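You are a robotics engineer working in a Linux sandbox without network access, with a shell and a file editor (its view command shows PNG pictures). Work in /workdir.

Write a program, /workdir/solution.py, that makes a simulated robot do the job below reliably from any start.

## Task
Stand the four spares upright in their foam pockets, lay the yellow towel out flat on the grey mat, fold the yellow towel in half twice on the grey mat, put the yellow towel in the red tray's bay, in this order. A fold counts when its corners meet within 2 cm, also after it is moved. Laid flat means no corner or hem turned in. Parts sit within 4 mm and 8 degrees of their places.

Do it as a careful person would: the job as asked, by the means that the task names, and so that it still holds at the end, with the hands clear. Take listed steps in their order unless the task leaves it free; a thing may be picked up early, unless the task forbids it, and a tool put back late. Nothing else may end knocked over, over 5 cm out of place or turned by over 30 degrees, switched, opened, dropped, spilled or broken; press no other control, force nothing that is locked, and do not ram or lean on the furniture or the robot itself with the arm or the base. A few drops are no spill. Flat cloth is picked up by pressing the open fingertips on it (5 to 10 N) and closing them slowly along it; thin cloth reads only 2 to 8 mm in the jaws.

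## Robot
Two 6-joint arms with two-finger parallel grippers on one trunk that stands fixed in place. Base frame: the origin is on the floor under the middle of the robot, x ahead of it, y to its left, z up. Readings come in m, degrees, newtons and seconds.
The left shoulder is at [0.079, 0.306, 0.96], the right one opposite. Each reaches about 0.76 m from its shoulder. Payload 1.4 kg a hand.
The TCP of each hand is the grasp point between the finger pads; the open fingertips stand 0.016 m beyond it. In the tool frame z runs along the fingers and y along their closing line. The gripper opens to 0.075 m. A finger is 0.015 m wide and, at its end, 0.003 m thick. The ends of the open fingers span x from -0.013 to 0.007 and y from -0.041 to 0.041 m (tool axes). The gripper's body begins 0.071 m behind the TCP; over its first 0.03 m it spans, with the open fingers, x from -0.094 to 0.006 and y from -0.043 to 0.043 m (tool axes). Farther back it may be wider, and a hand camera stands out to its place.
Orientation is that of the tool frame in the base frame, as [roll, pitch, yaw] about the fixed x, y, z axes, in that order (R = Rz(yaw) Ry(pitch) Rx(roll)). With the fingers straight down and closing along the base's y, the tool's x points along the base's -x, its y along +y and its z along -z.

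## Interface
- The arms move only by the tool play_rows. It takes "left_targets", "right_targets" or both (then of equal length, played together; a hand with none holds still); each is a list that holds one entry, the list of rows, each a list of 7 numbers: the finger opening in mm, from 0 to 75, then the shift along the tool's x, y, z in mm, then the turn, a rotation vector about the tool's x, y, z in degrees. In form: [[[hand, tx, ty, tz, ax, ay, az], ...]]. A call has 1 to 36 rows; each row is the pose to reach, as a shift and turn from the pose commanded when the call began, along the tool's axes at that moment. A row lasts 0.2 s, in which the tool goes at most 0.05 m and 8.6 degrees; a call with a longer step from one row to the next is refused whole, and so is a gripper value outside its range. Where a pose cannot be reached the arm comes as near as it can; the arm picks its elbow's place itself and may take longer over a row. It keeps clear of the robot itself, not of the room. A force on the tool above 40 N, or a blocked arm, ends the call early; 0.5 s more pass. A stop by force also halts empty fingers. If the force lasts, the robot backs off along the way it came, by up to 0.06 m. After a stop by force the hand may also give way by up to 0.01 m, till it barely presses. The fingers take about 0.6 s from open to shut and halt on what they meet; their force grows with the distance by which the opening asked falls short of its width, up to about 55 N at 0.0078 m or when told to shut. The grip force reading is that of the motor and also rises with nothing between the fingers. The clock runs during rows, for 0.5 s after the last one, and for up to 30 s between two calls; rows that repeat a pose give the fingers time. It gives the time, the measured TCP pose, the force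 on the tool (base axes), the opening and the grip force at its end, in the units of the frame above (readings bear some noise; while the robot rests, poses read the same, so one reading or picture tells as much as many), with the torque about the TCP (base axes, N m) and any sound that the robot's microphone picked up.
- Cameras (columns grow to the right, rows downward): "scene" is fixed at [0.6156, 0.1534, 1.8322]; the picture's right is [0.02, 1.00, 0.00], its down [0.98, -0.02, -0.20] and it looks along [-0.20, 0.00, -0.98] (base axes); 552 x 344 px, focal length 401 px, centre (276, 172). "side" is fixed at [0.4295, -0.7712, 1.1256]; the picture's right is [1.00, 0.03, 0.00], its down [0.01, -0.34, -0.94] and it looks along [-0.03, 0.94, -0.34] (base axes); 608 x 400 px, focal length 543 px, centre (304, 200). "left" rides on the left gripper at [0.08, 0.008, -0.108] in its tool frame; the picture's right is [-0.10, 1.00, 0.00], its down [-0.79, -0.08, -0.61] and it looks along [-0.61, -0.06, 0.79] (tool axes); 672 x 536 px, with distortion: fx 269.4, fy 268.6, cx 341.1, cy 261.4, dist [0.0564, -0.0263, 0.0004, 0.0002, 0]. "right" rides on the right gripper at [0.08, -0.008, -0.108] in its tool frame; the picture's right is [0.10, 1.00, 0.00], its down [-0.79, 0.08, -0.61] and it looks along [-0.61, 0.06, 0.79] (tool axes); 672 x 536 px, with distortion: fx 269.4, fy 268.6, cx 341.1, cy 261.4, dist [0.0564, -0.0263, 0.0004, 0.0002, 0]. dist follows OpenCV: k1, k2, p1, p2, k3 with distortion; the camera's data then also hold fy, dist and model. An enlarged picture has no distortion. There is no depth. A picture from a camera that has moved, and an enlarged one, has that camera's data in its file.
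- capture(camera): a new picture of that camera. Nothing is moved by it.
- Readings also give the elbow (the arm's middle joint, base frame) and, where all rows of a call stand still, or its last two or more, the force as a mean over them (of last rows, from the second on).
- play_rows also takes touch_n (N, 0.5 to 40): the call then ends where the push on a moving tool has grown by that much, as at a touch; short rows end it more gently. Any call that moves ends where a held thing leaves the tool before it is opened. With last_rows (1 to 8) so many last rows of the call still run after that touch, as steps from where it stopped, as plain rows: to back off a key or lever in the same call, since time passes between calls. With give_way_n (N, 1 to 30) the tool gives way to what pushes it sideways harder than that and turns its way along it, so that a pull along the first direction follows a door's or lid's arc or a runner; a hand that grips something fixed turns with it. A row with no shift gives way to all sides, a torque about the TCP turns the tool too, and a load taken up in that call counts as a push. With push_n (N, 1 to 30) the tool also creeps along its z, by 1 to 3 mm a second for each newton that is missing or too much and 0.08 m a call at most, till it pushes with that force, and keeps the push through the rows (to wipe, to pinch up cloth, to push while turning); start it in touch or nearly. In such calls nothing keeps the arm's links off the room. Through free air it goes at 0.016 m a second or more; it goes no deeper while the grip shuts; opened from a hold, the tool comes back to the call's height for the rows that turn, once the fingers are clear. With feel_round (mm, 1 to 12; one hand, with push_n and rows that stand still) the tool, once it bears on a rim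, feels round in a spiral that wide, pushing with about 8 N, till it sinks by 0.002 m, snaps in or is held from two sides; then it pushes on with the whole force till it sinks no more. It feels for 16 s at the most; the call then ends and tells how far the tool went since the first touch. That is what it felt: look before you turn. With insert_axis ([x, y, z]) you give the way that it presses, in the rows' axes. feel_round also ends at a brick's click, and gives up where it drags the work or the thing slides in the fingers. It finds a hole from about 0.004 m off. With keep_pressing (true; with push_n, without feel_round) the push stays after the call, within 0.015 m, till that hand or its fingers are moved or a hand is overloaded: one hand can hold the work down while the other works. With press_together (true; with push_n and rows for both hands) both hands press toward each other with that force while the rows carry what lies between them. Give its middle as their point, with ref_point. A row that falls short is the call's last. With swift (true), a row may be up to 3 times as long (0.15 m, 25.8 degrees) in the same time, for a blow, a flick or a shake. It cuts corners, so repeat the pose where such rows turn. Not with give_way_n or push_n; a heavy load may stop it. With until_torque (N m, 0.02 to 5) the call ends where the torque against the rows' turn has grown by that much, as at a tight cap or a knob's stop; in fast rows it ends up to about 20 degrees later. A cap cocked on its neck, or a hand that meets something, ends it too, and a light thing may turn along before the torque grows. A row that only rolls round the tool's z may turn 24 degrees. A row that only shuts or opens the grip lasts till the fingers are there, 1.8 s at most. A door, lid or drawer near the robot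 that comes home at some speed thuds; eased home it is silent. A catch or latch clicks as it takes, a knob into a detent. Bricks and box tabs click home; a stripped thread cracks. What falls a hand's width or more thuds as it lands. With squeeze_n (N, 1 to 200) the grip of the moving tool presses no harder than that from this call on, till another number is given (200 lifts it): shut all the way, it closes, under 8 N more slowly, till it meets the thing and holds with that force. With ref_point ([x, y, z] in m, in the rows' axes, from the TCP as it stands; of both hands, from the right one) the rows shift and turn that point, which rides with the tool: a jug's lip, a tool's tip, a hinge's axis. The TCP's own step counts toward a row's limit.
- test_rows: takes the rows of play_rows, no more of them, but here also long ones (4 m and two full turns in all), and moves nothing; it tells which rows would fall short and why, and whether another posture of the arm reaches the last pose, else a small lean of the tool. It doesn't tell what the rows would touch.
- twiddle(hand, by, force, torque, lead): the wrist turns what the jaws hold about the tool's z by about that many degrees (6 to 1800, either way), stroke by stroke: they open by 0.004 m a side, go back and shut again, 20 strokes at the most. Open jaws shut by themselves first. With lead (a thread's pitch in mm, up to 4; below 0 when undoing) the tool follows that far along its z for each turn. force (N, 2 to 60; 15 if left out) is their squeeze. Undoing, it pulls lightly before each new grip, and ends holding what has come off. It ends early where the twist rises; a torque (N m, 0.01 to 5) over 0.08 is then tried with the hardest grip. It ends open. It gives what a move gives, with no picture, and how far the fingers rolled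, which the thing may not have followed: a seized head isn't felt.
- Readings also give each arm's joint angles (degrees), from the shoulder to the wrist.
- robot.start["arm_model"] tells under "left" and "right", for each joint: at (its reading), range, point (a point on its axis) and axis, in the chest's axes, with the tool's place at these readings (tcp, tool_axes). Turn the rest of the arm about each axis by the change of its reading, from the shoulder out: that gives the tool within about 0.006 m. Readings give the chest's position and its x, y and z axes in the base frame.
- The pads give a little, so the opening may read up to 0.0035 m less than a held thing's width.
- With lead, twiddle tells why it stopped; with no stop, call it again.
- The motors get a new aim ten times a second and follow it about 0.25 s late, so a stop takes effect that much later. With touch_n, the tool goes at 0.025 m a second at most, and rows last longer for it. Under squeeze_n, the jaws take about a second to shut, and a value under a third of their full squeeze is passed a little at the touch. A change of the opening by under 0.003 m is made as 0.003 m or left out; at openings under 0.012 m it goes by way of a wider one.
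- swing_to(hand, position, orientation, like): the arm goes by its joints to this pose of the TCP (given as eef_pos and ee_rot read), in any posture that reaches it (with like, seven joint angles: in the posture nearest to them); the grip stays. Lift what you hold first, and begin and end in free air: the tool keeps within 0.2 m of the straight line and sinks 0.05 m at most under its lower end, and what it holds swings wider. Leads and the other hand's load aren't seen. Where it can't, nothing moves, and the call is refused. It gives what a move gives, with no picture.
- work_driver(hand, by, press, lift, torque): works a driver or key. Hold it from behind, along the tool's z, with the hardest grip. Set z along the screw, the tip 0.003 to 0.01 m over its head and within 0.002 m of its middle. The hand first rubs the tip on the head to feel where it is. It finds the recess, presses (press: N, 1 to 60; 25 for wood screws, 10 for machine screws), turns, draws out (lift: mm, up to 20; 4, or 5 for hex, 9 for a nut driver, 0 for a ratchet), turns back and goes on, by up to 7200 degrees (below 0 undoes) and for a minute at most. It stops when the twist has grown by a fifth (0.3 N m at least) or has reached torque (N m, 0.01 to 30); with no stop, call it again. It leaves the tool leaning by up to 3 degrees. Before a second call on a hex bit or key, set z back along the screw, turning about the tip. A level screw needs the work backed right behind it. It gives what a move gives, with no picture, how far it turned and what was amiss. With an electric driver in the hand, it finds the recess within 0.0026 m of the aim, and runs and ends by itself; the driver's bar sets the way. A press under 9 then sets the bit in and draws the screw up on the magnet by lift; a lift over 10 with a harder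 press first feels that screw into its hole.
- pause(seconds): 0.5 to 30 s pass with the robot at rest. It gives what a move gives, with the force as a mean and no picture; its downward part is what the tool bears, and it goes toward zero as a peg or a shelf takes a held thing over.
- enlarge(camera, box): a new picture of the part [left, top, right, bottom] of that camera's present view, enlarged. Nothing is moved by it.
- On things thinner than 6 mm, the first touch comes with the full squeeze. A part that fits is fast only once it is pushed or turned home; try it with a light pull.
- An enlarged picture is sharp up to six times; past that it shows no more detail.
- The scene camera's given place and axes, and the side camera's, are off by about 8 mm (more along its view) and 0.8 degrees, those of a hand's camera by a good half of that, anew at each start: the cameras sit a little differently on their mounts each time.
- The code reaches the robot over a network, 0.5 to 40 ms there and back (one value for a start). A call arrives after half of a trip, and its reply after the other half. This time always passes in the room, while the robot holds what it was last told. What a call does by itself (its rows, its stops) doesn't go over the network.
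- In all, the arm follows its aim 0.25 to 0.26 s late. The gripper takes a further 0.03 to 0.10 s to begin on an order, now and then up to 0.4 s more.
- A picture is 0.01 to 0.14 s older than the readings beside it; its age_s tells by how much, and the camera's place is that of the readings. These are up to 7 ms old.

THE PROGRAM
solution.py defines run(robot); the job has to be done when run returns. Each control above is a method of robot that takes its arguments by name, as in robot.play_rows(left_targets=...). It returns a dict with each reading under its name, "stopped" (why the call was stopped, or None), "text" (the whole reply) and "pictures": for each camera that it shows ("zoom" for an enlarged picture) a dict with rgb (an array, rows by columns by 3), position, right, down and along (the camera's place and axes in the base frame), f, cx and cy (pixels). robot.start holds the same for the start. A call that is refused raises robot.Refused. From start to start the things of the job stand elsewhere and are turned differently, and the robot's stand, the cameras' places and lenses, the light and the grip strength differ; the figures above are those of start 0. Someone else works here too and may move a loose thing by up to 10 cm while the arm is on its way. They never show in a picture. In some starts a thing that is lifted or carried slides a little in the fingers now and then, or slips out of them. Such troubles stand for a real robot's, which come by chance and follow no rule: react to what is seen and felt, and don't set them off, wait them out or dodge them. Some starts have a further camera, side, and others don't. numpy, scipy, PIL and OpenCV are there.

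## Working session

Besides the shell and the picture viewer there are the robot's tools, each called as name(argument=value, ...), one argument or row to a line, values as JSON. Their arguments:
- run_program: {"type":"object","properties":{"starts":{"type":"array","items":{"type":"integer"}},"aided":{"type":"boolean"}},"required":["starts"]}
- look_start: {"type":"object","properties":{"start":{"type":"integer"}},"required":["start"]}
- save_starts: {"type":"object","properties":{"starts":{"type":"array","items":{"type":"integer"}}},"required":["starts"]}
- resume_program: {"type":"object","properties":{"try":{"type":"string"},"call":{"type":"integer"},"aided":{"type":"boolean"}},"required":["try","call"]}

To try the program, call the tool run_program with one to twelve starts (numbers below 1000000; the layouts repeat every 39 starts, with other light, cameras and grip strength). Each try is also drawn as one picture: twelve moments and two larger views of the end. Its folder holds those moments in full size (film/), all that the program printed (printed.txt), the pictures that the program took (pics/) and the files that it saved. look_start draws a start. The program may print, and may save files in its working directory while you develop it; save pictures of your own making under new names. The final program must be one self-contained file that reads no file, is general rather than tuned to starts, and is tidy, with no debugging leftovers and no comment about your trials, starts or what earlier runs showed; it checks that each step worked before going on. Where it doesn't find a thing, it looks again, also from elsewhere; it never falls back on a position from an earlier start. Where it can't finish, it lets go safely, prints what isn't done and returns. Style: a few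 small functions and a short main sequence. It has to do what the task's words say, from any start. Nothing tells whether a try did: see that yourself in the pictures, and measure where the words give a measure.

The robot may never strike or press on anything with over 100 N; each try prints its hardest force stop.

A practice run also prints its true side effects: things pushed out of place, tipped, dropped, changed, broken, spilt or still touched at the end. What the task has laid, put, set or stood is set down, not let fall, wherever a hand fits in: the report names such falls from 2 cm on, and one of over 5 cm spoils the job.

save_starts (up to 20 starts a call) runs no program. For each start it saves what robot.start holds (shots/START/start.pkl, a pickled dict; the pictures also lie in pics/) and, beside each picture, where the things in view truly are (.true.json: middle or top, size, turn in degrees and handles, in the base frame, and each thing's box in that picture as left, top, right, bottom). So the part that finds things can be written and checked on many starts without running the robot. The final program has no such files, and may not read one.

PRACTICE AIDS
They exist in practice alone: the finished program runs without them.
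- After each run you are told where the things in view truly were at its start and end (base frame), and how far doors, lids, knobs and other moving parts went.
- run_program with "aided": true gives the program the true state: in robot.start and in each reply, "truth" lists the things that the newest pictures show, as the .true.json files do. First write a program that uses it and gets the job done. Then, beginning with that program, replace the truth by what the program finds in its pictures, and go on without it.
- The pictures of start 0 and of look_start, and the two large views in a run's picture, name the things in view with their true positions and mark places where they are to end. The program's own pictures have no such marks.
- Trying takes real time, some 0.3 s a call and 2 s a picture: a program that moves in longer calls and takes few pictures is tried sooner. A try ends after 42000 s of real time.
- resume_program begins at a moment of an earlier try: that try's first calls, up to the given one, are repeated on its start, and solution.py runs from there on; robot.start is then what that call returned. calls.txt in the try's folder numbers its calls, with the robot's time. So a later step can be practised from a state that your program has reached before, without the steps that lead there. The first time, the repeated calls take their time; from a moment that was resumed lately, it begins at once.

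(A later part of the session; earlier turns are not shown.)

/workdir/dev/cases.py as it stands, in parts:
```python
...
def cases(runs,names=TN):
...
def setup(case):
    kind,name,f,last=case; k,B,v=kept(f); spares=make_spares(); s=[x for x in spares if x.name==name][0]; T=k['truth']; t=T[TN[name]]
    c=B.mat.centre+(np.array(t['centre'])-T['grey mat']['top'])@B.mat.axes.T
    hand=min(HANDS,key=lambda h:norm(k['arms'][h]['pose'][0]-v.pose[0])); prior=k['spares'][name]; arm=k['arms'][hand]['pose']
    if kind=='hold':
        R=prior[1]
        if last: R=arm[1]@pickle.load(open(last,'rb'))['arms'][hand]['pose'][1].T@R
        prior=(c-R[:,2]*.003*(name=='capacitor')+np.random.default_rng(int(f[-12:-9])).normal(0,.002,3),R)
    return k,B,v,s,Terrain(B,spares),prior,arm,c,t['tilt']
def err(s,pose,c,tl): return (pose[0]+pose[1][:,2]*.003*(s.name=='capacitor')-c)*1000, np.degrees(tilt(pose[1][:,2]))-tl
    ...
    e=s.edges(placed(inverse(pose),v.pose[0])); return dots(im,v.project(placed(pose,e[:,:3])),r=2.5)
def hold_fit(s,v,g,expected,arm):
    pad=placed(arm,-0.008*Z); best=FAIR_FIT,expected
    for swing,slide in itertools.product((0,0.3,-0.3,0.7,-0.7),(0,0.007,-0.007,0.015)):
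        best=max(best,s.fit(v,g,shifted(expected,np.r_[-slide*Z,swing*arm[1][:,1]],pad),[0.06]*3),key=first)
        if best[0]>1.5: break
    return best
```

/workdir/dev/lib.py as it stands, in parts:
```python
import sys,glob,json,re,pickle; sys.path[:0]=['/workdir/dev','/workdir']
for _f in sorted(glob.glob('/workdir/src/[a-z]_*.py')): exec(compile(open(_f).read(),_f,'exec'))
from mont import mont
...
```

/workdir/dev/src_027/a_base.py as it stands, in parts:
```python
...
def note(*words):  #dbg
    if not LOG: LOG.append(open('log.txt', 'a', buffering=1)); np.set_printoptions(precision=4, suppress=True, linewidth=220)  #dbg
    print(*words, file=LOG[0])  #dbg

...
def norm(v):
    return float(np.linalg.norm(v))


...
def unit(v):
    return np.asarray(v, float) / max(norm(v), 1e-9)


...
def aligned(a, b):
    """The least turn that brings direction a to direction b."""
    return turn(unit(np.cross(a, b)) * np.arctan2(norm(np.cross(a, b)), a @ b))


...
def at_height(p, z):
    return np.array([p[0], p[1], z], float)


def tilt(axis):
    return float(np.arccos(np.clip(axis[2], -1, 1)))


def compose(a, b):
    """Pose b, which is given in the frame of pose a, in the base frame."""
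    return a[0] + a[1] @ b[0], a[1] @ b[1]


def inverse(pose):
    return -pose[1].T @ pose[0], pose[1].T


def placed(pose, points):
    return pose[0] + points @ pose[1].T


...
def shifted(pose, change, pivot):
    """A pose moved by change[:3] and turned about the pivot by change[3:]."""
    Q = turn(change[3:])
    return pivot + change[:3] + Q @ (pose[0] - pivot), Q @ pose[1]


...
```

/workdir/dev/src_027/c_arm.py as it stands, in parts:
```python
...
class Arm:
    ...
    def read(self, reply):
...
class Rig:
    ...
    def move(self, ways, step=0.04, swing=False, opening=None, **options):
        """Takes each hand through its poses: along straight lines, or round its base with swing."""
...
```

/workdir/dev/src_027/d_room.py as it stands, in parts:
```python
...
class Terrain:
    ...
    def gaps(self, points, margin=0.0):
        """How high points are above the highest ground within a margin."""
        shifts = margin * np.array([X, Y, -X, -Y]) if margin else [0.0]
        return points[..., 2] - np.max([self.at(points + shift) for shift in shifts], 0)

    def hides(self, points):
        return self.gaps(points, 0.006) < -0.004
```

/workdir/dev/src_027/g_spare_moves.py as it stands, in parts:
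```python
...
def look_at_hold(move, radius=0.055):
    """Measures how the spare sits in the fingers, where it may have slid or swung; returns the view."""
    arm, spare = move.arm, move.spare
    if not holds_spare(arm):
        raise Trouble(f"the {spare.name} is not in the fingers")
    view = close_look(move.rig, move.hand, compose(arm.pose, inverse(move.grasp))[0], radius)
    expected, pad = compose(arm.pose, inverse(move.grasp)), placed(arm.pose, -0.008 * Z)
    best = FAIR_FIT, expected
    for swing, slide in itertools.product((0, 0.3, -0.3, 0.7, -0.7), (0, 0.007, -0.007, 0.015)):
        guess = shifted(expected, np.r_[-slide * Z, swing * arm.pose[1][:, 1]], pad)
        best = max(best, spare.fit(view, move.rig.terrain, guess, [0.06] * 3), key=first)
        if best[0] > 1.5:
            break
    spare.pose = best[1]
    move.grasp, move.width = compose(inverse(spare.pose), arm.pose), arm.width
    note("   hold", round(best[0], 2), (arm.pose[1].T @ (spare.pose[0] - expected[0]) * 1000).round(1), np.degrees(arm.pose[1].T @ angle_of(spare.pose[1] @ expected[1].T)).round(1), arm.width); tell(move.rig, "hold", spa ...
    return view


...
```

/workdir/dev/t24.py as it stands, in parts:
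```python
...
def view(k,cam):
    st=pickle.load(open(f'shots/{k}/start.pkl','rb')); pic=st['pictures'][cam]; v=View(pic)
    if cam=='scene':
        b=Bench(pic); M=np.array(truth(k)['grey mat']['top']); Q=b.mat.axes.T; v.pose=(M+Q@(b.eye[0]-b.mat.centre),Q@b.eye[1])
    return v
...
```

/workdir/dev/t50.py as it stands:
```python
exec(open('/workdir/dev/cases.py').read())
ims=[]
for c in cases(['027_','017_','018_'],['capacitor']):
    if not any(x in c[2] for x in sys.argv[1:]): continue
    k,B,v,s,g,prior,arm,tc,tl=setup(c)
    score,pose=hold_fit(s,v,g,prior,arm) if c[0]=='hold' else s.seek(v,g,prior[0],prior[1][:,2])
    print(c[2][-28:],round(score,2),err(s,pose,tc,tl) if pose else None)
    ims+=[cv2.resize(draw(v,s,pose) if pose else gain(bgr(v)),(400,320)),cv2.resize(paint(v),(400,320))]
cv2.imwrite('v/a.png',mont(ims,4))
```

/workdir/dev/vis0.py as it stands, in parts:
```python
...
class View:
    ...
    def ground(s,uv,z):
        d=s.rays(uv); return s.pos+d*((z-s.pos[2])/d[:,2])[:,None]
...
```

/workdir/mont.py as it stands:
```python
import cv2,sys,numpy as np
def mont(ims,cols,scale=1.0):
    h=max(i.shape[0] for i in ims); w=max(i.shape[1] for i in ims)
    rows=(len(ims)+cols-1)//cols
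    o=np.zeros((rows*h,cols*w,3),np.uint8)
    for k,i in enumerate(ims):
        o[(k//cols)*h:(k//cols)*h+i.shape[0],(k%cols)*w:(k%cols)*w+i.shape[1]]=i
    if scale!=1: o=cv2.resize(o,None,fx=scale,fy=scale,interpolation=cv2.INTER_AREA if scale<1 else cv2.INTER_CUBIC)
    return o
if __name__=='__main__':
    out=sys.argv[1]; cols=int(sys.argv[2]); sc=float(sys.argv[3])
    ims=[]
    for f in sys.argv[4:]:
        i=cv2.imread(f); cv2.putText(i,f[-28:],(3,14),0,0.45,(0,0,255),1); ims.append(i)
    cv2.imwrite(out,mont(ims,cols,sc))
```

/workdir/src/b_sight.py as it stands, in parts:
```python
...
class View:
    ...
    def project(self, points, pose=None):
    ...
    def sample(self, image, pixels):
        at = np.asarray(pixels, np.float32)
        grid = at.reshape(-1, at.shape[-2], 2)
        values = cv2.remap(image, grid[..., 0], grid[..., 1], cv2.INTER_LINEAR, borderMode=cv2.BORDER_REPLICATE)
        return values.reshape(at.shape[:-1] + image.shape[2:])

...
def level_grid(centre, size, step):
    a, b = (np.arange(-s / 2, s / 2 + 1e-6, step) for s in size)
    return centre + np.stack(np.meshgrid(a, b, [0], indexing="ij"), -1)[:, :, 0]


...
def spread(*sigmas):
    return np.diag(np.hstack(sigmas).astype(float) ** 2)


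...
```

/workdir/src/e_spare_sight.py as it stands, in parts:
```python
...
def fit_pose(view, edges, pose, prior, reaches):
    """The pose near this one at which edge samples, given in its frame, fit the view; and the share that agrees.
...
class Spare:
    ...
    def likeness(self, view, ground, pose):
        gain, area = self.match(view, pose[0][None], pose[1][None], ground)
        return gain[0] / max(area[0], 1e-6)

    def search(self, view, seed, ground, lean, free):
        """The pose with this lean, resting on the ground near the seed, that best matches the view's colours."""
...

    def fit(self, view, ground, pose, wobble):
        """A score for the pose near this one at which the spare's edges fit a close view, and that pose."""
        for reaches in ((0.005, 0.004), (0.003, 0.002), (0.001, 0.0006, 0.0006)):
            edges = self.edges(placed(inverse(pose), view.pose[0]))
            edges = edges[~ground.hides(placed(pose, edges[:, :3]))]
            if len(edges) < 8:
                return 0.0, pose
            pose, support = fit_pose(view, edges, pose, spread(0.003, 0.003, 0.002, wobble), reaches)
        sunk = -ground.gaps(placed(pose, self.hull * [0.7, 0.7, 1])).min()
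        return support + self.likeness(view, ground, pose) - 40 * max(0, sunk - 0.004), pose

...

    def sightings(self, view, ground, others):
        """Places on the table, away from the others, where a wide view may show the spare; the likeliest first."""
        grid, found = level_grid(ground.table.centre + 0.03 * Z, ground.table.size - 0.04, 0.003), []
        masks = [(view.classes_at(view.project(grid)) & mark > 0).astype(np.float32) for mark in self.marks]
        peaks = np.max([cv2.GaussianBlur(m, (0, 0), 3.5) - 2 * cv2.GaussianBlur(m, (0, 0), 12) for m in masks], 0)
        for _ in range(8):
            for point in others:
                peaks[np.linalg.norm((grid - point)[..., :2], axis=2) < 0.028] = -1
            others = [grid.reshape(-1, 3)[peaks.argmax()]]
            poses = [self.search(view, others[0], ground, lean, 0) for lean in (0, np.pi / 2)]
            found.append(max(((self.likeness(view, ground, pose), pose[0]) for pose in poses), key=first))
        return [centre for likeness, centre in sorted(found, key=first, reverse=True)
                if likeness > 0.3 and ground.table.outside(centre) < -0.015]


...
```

View /workdir/v/a.png

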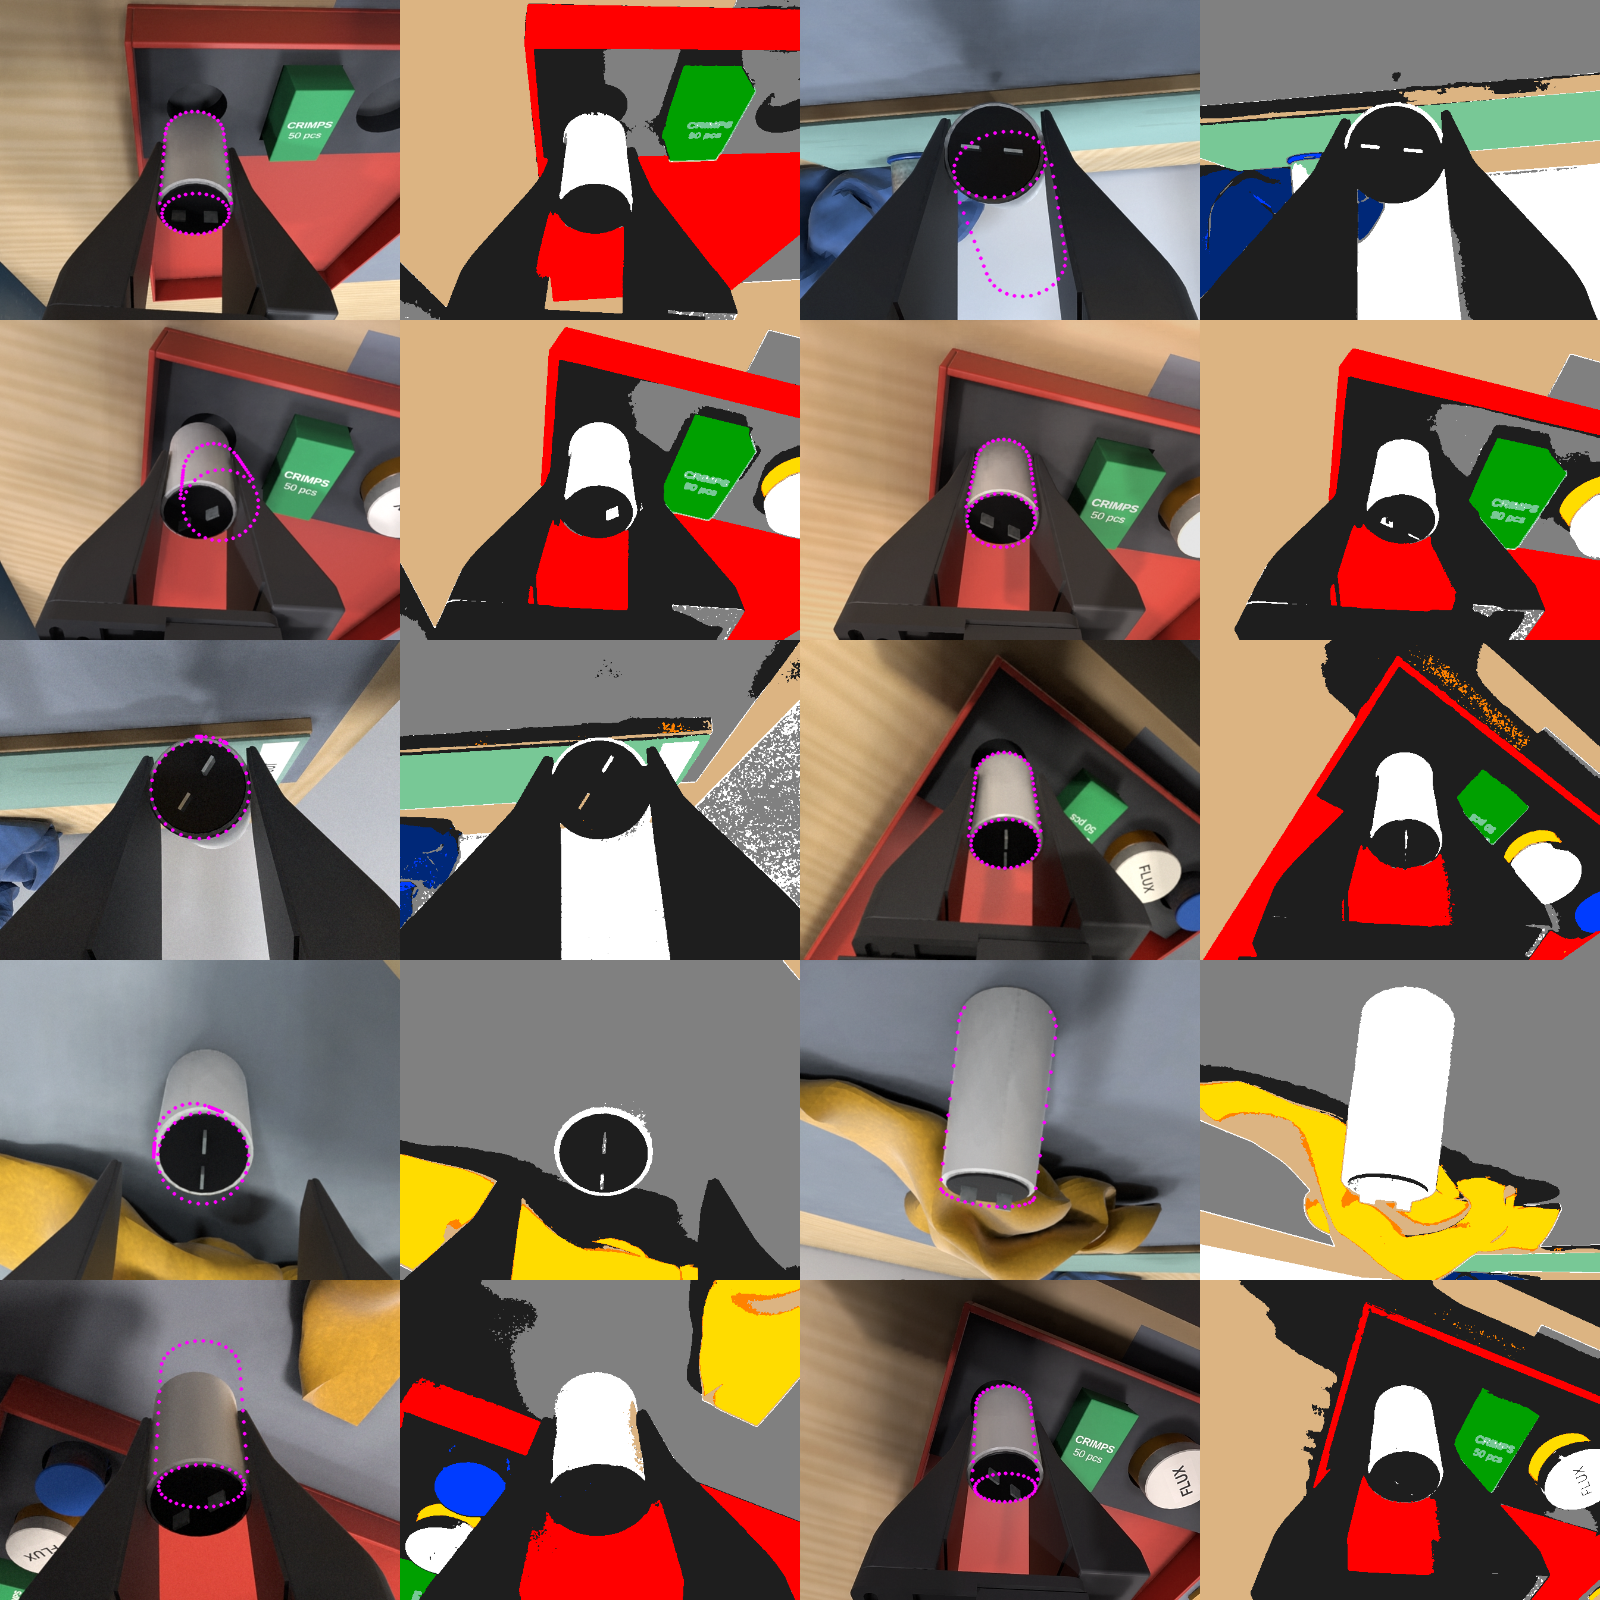

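```bash
cd /workdir && cat > dev/ed.py <<'EOF'
def sub(f,a,b):
    f='/workdir/'+(f if '/' in f else __import__('glob').glob(f'/workdir/src/{f}_*.py')[0][9:]); s=open(f).read(); assert s.count(a)==1,(f,s.count(a),a); open(f,'w').write(s.replace(a,b))
def cut(f,a,z,b):
    """Replaces from a up to (not including) z."""
    f='/workdir/'+(f if '/' in f else __import__('glob').glob(f'/workdir/src/{f}_*.py')[0][9:]); s=open(f).read(); assert s.count(a)==1,(f,s.count(a),a); i=s.index(a); j=s.index(z,i+1) if z else len(s); open(f,'w').write(s[:i]+b+s[j:])
EOF
python3 - <<'EOF'
exec(open('dev/ed.py').read())
cut('e',"    def fit(self, view, ground, pose, wobble):","    def sightings(",'''    def fit(self, view, ground, pose, prior):
        """A score for the pose near this one at which the spare's edges fit a close view, and that pose."""
        for reaches in ((0.005, 0.004), (0.003, 0.002), (0.001, 0.0006, 0.0006)):
            edges = self.edges(placed(inverse(pose), view.pose[0]))
            edges = edges[~ground.hides(placed(pose, edges[:, :3]))]
            if len(edges) < 8:
                return 0.0, pose
            pose, support = fit_pose(view, edges, pose, prior, reaches)
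        return support + self.likeness(view, ground, pose) - 40 * max(0, self.depth_in(ground, pose) - 0.004), pose

    def depth_in(self, ground, pose):
        return -ground.gaps(placed(pose, self.hull * [0.7, 0.7, 1] if pose[1][2, 2] > 0.5 else self.hull)).min()

    def label_agrees(self, view, pose):
        """From 1, if the end in view is a printed top or a plain foot, to -1 if it is not."""
        sight = unit(placed(inverse(pose), view.pose[0]))[2]
        end = placed(pose, level_grid(np.sign(sight) * self.size[2] / 2 * Z, 0.7 * self.size[:2], 0.001))
        contrast = view.sample(view.tone, view.project(end))[..., 0].std()
        return np.clip(4 * sight, -1, 1) * np.clip(contrast / 0.03 - 2, -1, 1)

    def oddness(self, view, ground, pose):
        """How much speaks against a pose: leaning on level ground, standing on its head, or a misplaced label."""
        lean, level = tilt(pose[1][:, 2]), np.ptp(ground.at(placed(pose, 1.2 * self.hull))) < 0.003
        return ((0.05 + 0.4 * level) * (abs(np.sin(2 * lean)) > 0.25) + 0.15 * (lean > 2.5)
                - 0.2 * (not self.round and self.label_agrees(view, pose)))

    def seek(self, view, ground, near, top, last=None):
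        """The best fit of the spare near a point, where its top is expected in that direction."""
        fits, guesses = [(FAIR_FIT, None)], [(last, 0)] if last else []
        for lean, free in POSTURES:
            centre, found = self.search(view, near, ground, lean, free)
            guesses += [((centre, R), free) for R in [found] + [found * [1, -1, -1]] * (lean == np.pi / 2)
                        if R[:, 2] @ top > 0 or not self.reversible]
        for guess, free in guesses:
            score, pose = self.fit(view, ground, guess, spread(0.003, 0.003, 0.002, [0.015 + 0.1 * free] * 2, 0.1))
            change = norm(pose[1][:, 2] - top)
            fits.append((score - self.oddness(view, ground, pose) - 0.02 * change - min(0.1, 0.3 * change), pose))
        note("   find", self.name, near, [(round(np.degrees(tilt(f[1][1][:, 2]))), round(float(f[0]), 2)) for f in fits[1:]])  #dbg
        return max(fits, key=first)

    def find_again(self, view, ground):
        """Finds the spare near its last pose, at the distance from the camera at which it rests on the ground."""
        self.pose = self.seek(view, ground, self.pose[0], self.pose[1][:, 2], self.pose)[1]
        if self.pose and abs(depth := self.depth_in(ground, self.pose)) < 0.005:
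            sight = unit(view.pose[0] - self.pose[0])
            self.pose = self.pose[0] + depth * (Z + sight[2] * at_height(sight, 0)), self.pose[1]
        return self.pose is not None

    def find_in_hand(self, view, ground, expected, hand):
        """The spare's pose between the pads of a hand, along which it may have slid or swung; with its score."""
        best, axes = (FAIR_FIT, expected), np.kron(np.eye(2), hand[1])
        prior = axes @ spread(0.003, 0.001, 0.003, 0.015, 0.05, 0.015) @ axes.T
        for swing, slide in itertools.product((0, 0.3, -0.3, 0.7, -0.7), (0, 0.005, -0.005, 0.012)):
            guess = shifted(expected, np.r_[-slide * Z, swing * hand[1][:, 1]], placed(hand, -0.008 * Z))
            score, pose = self.fit(view, ground, guess, prior)
            change = 20 * norm(pose[0] - expected[0]) + norm(pose[1][:, 2] - expected[1][:, 2])
            best = max(best, (score - min(0.5, change), pose), key=first)
            if best[0] > 1.5:
                break
        return best

''')
cut('g',"    expected, pad = compose","    move.grasp, move.width = compose(inverse(spare.pose)",'''    expected = compose(arm.pose, inverse(move.grasp))
    score, spare.pose = spare.find_in_hand(view, move.rig.terrain, expected, arm.pose)
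''')
sub('g','round(best[0], 2)','round(score, 2)')
cut('dev/cases.py','def hold_fit',None,'def hold_fit(s,v,g,expected,arm): return s.find_in_hand(v,g,expected,arm)\n')
sub('dev/cases.py',"        prior=(c-R","        R=aligned(R[:,2],unit(np.sin(np.radians(t['tilt']))*unit(at_height(R[:,2],0))+np.cos(np.radians(t['tilt']))*Z))@R\n        prior=(c-R")
sub('dev/t50.py',"s.seek(v,g,prior[0],prior[1][:,2])","s.seek(v,g,prior[0],prior[1][:,2],prior)")
sub('dev/t50.py',",['capacitor'])",")")
EOF
for n in capacitor box jar reel; do echo $n; OMP_NUM_THREADS=1 python3 dev/t51.py $n hold,find 027_,018_,017_; done
```

```text
capacitor
hold 150 none ['017_start0/v128', '017_start0/v136', '017_start1/v112', '017_start3/v102', '017_start3/v140', '017_start3/v150', '027_start53/v119', '027_start58/v105']
  mean [ 0.7 -0.3 -0.7] sd [1.4 1.6 1.6] |e| 50/90/max [2.3 4.3 9.2] tilt [0.4 1.1 2.1] score [0.87 1.13 1.64]
     027_start42/v082 1.1 [ 3.7 -0.8 -8.4] 1.4
     027_start58/v107 1.71 [-3.5 -5.4 -1. ] 0.3
find 73 none ['027_start46/v179']
  mean [-0.1 -0.7  0.5] sd [4.  2.9 2.1] |e| 50/90/max [ 1.3  6.1 32.1] tilt [ 0.5  1.5 66.7] score [0. 0. 0.]
     027_start52/v111 0 [-31.2  -7.2  -1. ] -66.7
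     027_start52/v127 0 [ 6.4  4.3 16.3] -1.7
     027_start52/v141 0 [ 7.1 13.   8. ] 23.0
box
hold 180 none ['017_start1/v026', '017_start1/v123', '017_start1/v125', '017_start1/v127', '017_start1/v129', '017_start1/v131', '017_start1/v133', '017_start1/v135', '017_start1/v137', '017_start1/v139', '017_start1/v141', '017_start1/v143', '017_start1/v147', '027_start40/v022', '027_start48/v032', '027_start49/v022', '027_start52/v020', '027_start58/v030', '027_start58/v032']
  mean [ 0.4  0.2 -1.6] sd [1.8 2.2 2.6] |e| 50/90/max [ 3.   6.3 14.4] tilt [ 0.5  1.4 16.2] score [0.85 0.98 1.67]
     017_start1/v032 1.51 [ 3.2  5.7 -4.3] 0.5
     017_start1/v038 1.52 [ 1.8  3.9 -5.9] -0.8
     017_start1/v042 1.45 [ 1.1  3.6 -6.1] -0.5
     017_start1/v046 1.52 [-1.5  2.8 -6.7] -1.9
     017_start1/v048 1.53 [ -0.7   5.  -11.2] -1.2
     017_start10/v028 1.15 [ 1.   4.6 -7.1] 1.3
     017_start10/v030 1.52 [ 1.6  4.1 -8.7] 0.4
     017_start10/v032 1.4 [ 1.   5.  -8.8] -0.3
     017_start10/v036 1.15 [-3.2  3.  -5.9] 1.4
     017_start4/v030 1.31 [  1.2   5.2 -13.3] 1.2
     017_start4/v034 1.08 [ 1.  -2.4  6.7] 0.5
     018_start13/v030 1.0 [ 0.9 -3.5 -7.9] 16.2
     027_start42/v030 1.12 [ 2.5 -0.7  1. ] 12.6
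     027_start44/v030 0.99 [-2.2 -0.   5.8] 12.3
     027_start61/v032 1.79 [1.6 7.2 0.3] 0.4
find 93 none []
  mean [ 0.  -0.1  0.2] sd [1.3 1.9 0.7] |e| 50/90/max [1.3 4.5 8.2] tilt [ 0.4  0.9 83.9] score [0. 0. 0.]
     017_start1/v119 0 [-0.8 -1.6 -1. ] -29.7
     017_start1/v151 0 [1.2 0.8 5.1] -83.9
     017_start22/v033 0 [0.6 7.2 0.2] 0.7
     027_start53/v018 0 [ 7.5  2.2 -2.6] 73.3
     027_start58/v026 0 [-3.7 -5.5  0.2] 0.5
jar
hold 145 none ['017_start3/v076', '017_start4/v056', '017_start4/v060', '017_start4/v068', '017_start4/v072', '018_start13/v038', '018_start13/v046', '018_start13/v048', '027_start40/v048', '027_start44/v038', '027_start44/v048', '027_start46/v134', '027_start46/v140', '027_start53/v041', '027_start53/v049', '027_start58/v038', '027_start58/v044', '027_start58/v048']
  mean [ 0.9  0.1 -1. ] sd [1.3 1.4 1.8] |e| 50/90/max [ 2.1  4.1 14.4] tilt [0.5 1.  1.5] score [0.85 1.16 1.54]
     027_start44/v046 1.11 [  1.4   1.  -14.3] 0.3
     027_start46/v132 1.26 [ 6.5  0.7 -0.4] 0.4
find 65 none ['017_start22/v053']
  mean [ 0.7 -0.2 -0. ] sd [1.2 1.6 0.8] |e| 50/90/max [1.3 2.8 6.9] tilt [ 0.8  1.1 21.5] score [0. 0. 0.]
     017_start4/v046 0 [1.5 2.1 0.7] 7.5
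     017_start4/v054 0 [ 0.9 -1.9  6.4] 0.2
     018_start4/v034 0 [5.3 2.2 0.8] 21.5
     027_start58/v040 0 [-2.9 -6.2 -0.1] 1.0
reel
hold 205 none ['017_start0/v090', '017_start1/v108', '017_start1/v177', '017_start1/v185', '017_start3/v166', '017_start3/v170', '017_start4/v175', '017_start4/v177', '017_start4/v218', '017_start4/v232', '027_start46/v148', '027_start46/v157', '027_start46/v159', '027_start53/v095', '027_start53/v115', '027_start58/v064']
  mean [ 0.2  0.3 -1.3] sd [1.1 1.8 1.5] |e| 50/90/max [ 2.2  4.2 10.7] tilt [0.5 1.1 4.7] score [0.94 1.57 1.78]
     017_start1/v189 1.75 [-0.4  3.6 -5.7] -0.2
     017_start4/v236 1.52 [-0.3  6.1 -5.2] 0.8
     027_start53/v089 1.12 [-3.9 -1.8 -9.8] -1.1
     027_start53/v103 1.29 [ 0.6 -5.2 -7.6] 0.2
find 83 none []
  mean [ 0.1 -0.4  0.2] sd [1.1 1.6 0.9] |e| 50/90/max [1.1 2.9 8.3] tilt [  0.5   1.3 179.8] score [0. 0. 0.]
     017_start4/v169 0 [-1.2 -0.1  8.2] 19.4
     027_start53/v099 0 [-0.2 -0.4  0. ] -179.8
     027_start53/v101 0 [ 0.9 -0.3  0.1] -179.7
     027_start53/v107 0 [0.1 0.1 0.1] -179.5
     027_start53/v109 0 [-0.7 -0.6  0.1] -179.6
     027_start58/v056 0 [-4.6 -5.3  0.1] 0.4
```

```bash
cd /workdir && sed -i "s#glob.glob('/workdir/src/\[a-z\]_\*.py')#glob.glob(__import__('os').environ.get('SRC','/workdir/src')+'/[a-z]_*.py')#" dev/lib.py && cat > /tmp/old.py <<'EOF'
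def hold_fit(s,v,g,expected,arm):
    pad=placed(arm,-0.008*Z); best=FAIR_FIT,expected
    for swing,slide in itertools.product((0,0.3,-0.3,0.7,-0.7),(0,0.007,-0.007,0.015)):
        best=max(best,s.fit(v,g,shifted(expected,np.r_[-slide*Z,swing*arm[1][:,1]],pad),[0.06]*3),key=first)
        if best[0]>1.5: break
    return best
EOF
for n in box jar reel; do echo $n; SRC=/workdir/dev/src_027 OMP_NUM_THREADS=1 python3 dev/t51.py $n hold,find 027_,018_,017_ /tmp/old.py; done; python3 dev/t50.py 7_start10/v030 7_start4/v030 42/v030 44/v030 44/v046 46/v134 53/v018 40/v022 58/v105 46/v157 >/dev/null
```

```text
box
hold 180 none ['017_start1/v147', '027_start48/v032']
  mean [ 0.6 -0.  -3.1] sd [2.  2.4 4.3] |e| 50/90/max [ 3.1  9.8 22.6] tilt [ 0.6 15.3 41.9] score [0.85 1.23 1.8 ]
     017_start1/v024 1.72 [ 6.5 -3.2 -8.6] 2.3
     017_start1/v026 1.18 [ 0.8 -5.8 -9.1] 35.1
     017_start1/v036 1.66 [-1.5  3.2 -6.6] 0.0
     017_start1/v038 1.68 [ 1.8  4.1 -6.1] -1.1
     017_start1/v040 1.28 [-1.1  5.2 -8.5] 10.9
     017_start1/v042 1.68 [ 1.1  3.6 -6.1] -0.2
     017_start1/v044 1.63 [ 1.   2.1 -6.9] 0.7
     017_start1/v046 1.7 [-1.2  3.  -6.9] -0.8
     017_start1/v048 1.7 [-0.8  4.  -9.8] -0.8
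     017_start1/v121 1.7 [-2.3 -0.5 -5.9] 17.2
     017_start1/v123 1.06 [-4.6 -1.4 -8.7] -34.5
     017_start1/v125 0.96 [-5.7 -4.9  6. ] -1.2
     017_start1/v127 1.23 [ -5.7   0.2 -11.3] -31.7
     017_start1/v129 1.33 [-0.4 -2.1 -5. ] -39.1
     017_start1/v131 1.23 [ -0.9  -0.8 -17.1] -16.9
     017_start1/v133 1.38 [ -0.8  -3.7 -16.7] -39.9
     017_start1/v135 1.24 [  2.6  -3.7 -12.9] -28.6
     017_start1/v137 1.06 [ -3.7  -4.2 -17.1] 0.5
     017_start1/v139 0.94 [ -2.8  -4.7 -16.2] -0.6
     017_start1/v141 1.2 [-2.6 -3.1 -7.2] -41.9
     017_start1/v143 0.98 [ -0.1   0.6 -17.6] 18.1
     017_start1/v155 1.66 [  0.2  -2.3 -17.7] 0.6
     017_start10/v020 1.35 [  6.  -1. -13.] 16.5
     017_start10/v022 1.46 [ 2.6 -2.3 -9.2] 0.1
     017_start10/v028 1.22 [  1.2   3.7 -14.6] 19.7
     017_start10/v030 1.62 [ 1.8  4.2 -8.9] 1.2
     017_start10/v032 1.4 [ 1.4  3.7 -7.3] 0.7
     017_start10/v034 1.25 [-3.8 -5.4  4.5] 14.8
     017_start10/v038 1.55 [ 2.   6.2 -6.8] -0.6
     017_start10/v040 1.22 [-3.2 -0.  -0.7] 15.5
     017_start10/v044 1.32 [ 2.6  3.1 -7.1] 2.5
     017_start4/v022 1.54 [ 2.4 -2.1 -8.7] 1.3
     017_start4/v028 1.36 [-0.3  2.8  6. ] 2.0
     017_start4/v040 1.45 [  0.2 -11.5 -19.5] 39.6
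     018_start13/v030 1.56 [ 1.1 -3.1 -8.4] -4.0
     018_start4/v028 1.12 [-1.   5.3 -7. ] 17.1
     027_start41/v022 1.44 [ 2.4 -2.3 -8.6] 1.5
     027_start49/v022 1.29 [ 1.2 -1.6 -5.6] 15.2
     027_start52/v020 1.2 [-1.9  3.2  0.5] 27.7
     027_start52/v040 1.36 [ 5.1 -0.6 -1.7] 40.4
     027_start58/v030 0.85 [  6.9   3.  -13.9] 8.0
     027_start58/v032 0.87 [ 1.6 -2.8 -5.7] 16.9
     027_start61/v032 1.6 [2.2 4.5 1.5] 14.5
find 93 none ['027_start53/v018']
  mean [ 0.  -0.1 -0.6] sd [1.1 1.8 1.3] |e| 50/90/max [1.8 4.4 6.9] tilt [  0.4   0.8 179.8] score [0. 0. 0.]
     017_start1/v119 0 [-0.8 -1.6 -0.8] -29.7
     017_start1/v149 0 [ 0.4 -1.7  5.4] -79.6
     017_start22/v033 0 [0.3 6.5 2.2] 0.8
     018_start14/v018 0 [-1.1  1.4  1.2] 6.6
     027_start46/v018 0 [ 0.5 -0.4  0.7] 179.8
     027_start52/v018 0 [ 0.3 -4.5 -3.2] -17.5
     027_start58/v026 0 [-3.5 -5.7 -0.6] 0.4
jar
hold 145 none ['017_start4/v056', '027_start46/v134', '027_start58/v038', '027_start58/v044']
  mean [ 0.9 -0.3 -1.1] sd [1.3 1.7 2.2] |e| 50/90/max [ 2.2  5.1 14.5] tilt [ 0.6  1.1 17.1] score [0.87 1.21 1.64]
     018_start4/v038 1.42 [-0.  -1.9  0.3] 17.1
     027_start49/v038 1.28 [  6.2  -2.7 -12.9] 1.3
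     027_start58/v048 1.27 [  2.7  -0.4 -13.7] 2.1
find 65 none ['017_start22/v053']
  mean [ 0.8 -0.1 -0.4] sd [1.1 1.6 1.6] |e| 50/90/max [2.1 3.3 7.3] tilt [ 0.8  1.1 24.5] score [0. 0. 0.]
     017_start4/v046 0 [1.5 2.1 0.7] 7.5
     017_start4/v054 0 [0.4 3.3 6.5] 24.5
     018_start4/v034 0 [4.5 2.2 2.5] 21.5
     027_start58/v040 0 [-2.8 -6.4 -0.4] 1.0
reel
hold 205 none ['027_start46/v148', '027_start46/v157', '027_start46/v159', '027_start53/v095']
  mean [ 0.1  0.3 -1.3] sd [1.1 1.9 1.4] |e| 50/90/max [ 2.2  4.3 12.4] tilt [ 0.6  1.3 14.9] score [1.1  1.66 1.87]
     027_start53/v089 1.38 [ -4.4  -2.  -11.4] -1.1
     027_start53/v103 1.55 [-0.2 -4.7 -6.9] -3.0
     027_start53/v111 1.1 [-0.5  0.2 -0.1] -14.9
find 83 none []
  mean [ 0.1 -0.2 -0.2] sd [1.4 2.2 1.5] |e| 50/90/max [ 1.7  3.8 13.3] tilt [  0.5   1.4 179.7] score [0. 0. 0.]
     017_start4/v169 0 [-1.2 -0.1  8.2] 19.4
     027_start46/v155 0 [ 6.2  3.8 -3.3] 0.7
     027_start53/v081 0 [-4.6 12.3  2.2] 17.8
     027_start53/v099 0 [-0.8  1.9 -0.1] -170.3
     027_start53/v101 0 [ 0.9 -1.  -2.1] -179.7
     027_start53/v107 0 [ 0.2 -0.  -0.4] -179.5
     027_start53/v109 0 [-0.7 -0.2 -1. ] -179.6
     027_start58/v056 0 [-4.7 -5.1  0.7] 0.4
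```

View /workdir/v/a.png

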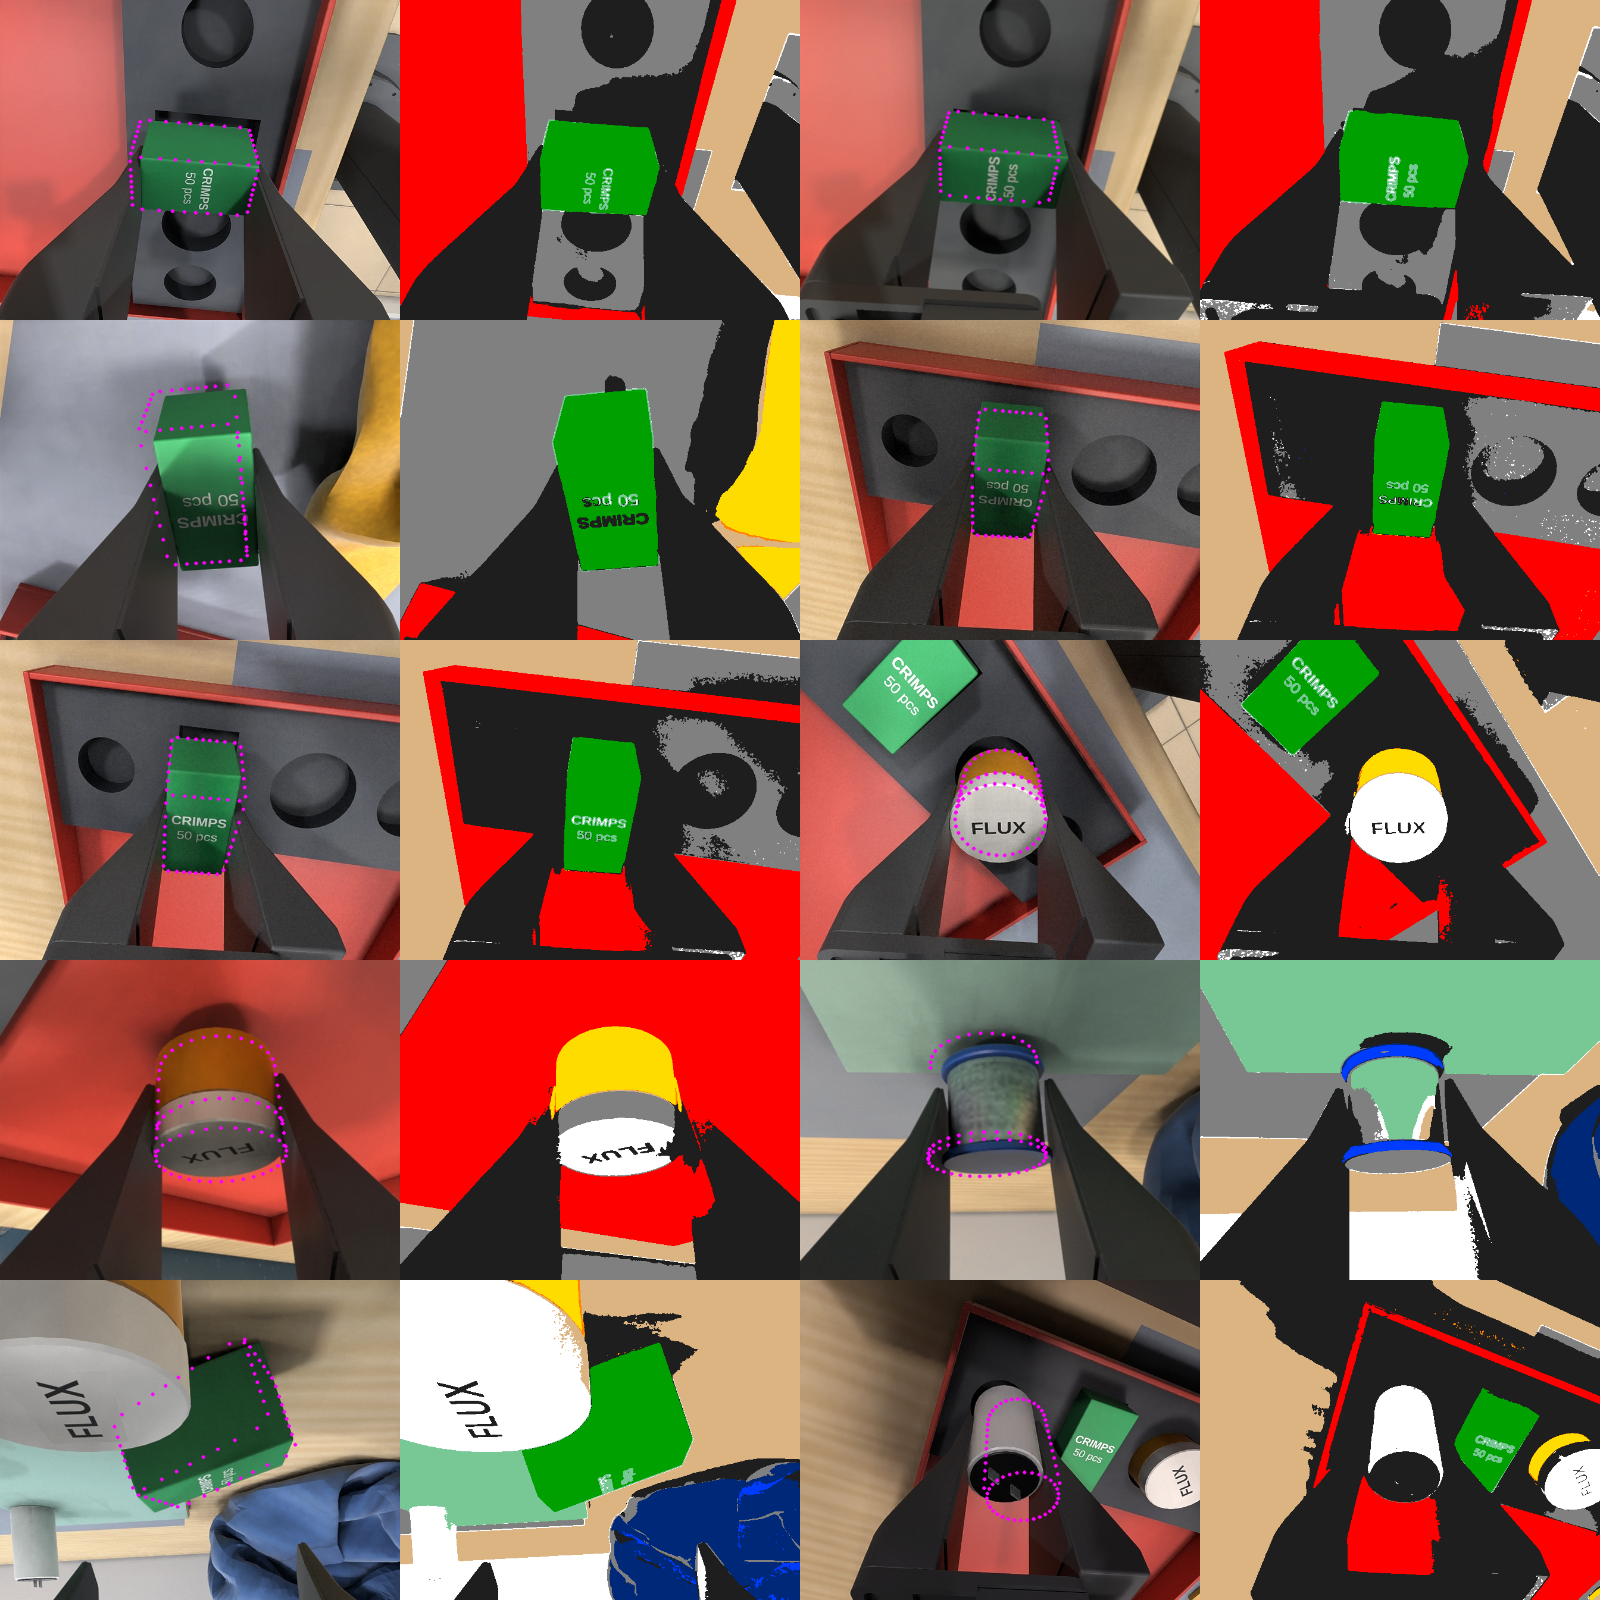

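```bash
cd /workdir && python3 - <<'EOF'
exec(open('dev/ed.py').read())
sub('dev/cases.py',"    return k,B,v,s,Terrain","        y=arm[1][:,1]; prior=(prior[0]-y*((prior[0]-arm[0])@y),prior[1])\n    return k,B,v,s,Terrain")
EOF
for n in capacitor box jar reel; do echo $n; OMP_NUM_THREADS=1 python3 dev/t51.py $n hold 027_,018_; done; cat >> /tmp/a.py <<'EOF'
EOF
python3 - <<'EOF'
exec(open('/workdir/dev/cases.py').read())
Yy=[]
for c in cases(['027_','018_']):
    if c[0]=='hold':
        k,B,v,s,g,prior,arm,tc,tl=setup(c); Yy.append((arm[1].T@(tc-arm[0]))[1]*1000)
print(np.percentile(Yy,[1,10,50,90,99]))
EOF
```

```text
capacitor
hold 78 none []
  mean [ 0.8 -0.6 -0.6] sd [1.5 1.8 1.4] |e| 50/90/max [2.3 4.5 6.8] tilt [0.4 1.1 3.5] score [0.92 1.39 1.66]
     027_start58/v070 1.75 [-4.6 -4.7  1.6] 0.0
box
hold 97 none ['027_start48/v032', '027_start52/v020', '027_start58/v032']
  mean [ 0.9  0.  -1.4] sd [1.5 2.  1.4] |e| 50/90/max [2.6 4.8 7.7] tilt [ 0.4  1.  16.7] score [0.87 1.62 1.77]
     018_start13/v030 1.07 [ 0.2 -3.9 -6.7] 16.7
     027_start61/v032 1.76 [1.6 7.2 0.3] 0.4
jar
hold 75 none ['027_start46/v134', '027_start58/v038', '027_start58/v044']
  mean [ 1.  -0.1 -1.1] sd [1.3 1.8 1.3] |e| 50/90/max [2.5 4.3 6.4] tilt [0.6 1.1 1.5] score [0.86 1.11 1.47]
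reel
hold 83 none ['027_start46/v148', '027_start46/v157', '027_start46/v159', '027_start53/v095']
  mean [ 0.4 -0.4 -1.1] sd [1.1 1.8 1.6] |e| 50/90/max [ 2.1  4.2 10.9] tilt [0.6 1.1 4.7] score [1.   1.53 1.81]
     027_start53/v089 1.12 [ -3.9  -1.8 -10. ] -1.1
     027_start53/v103 1.28 [ 0.1 -4.5 -6.7] -2.3
[-3.4611 -1.6082  0.3197  2.683   4.9314]
```

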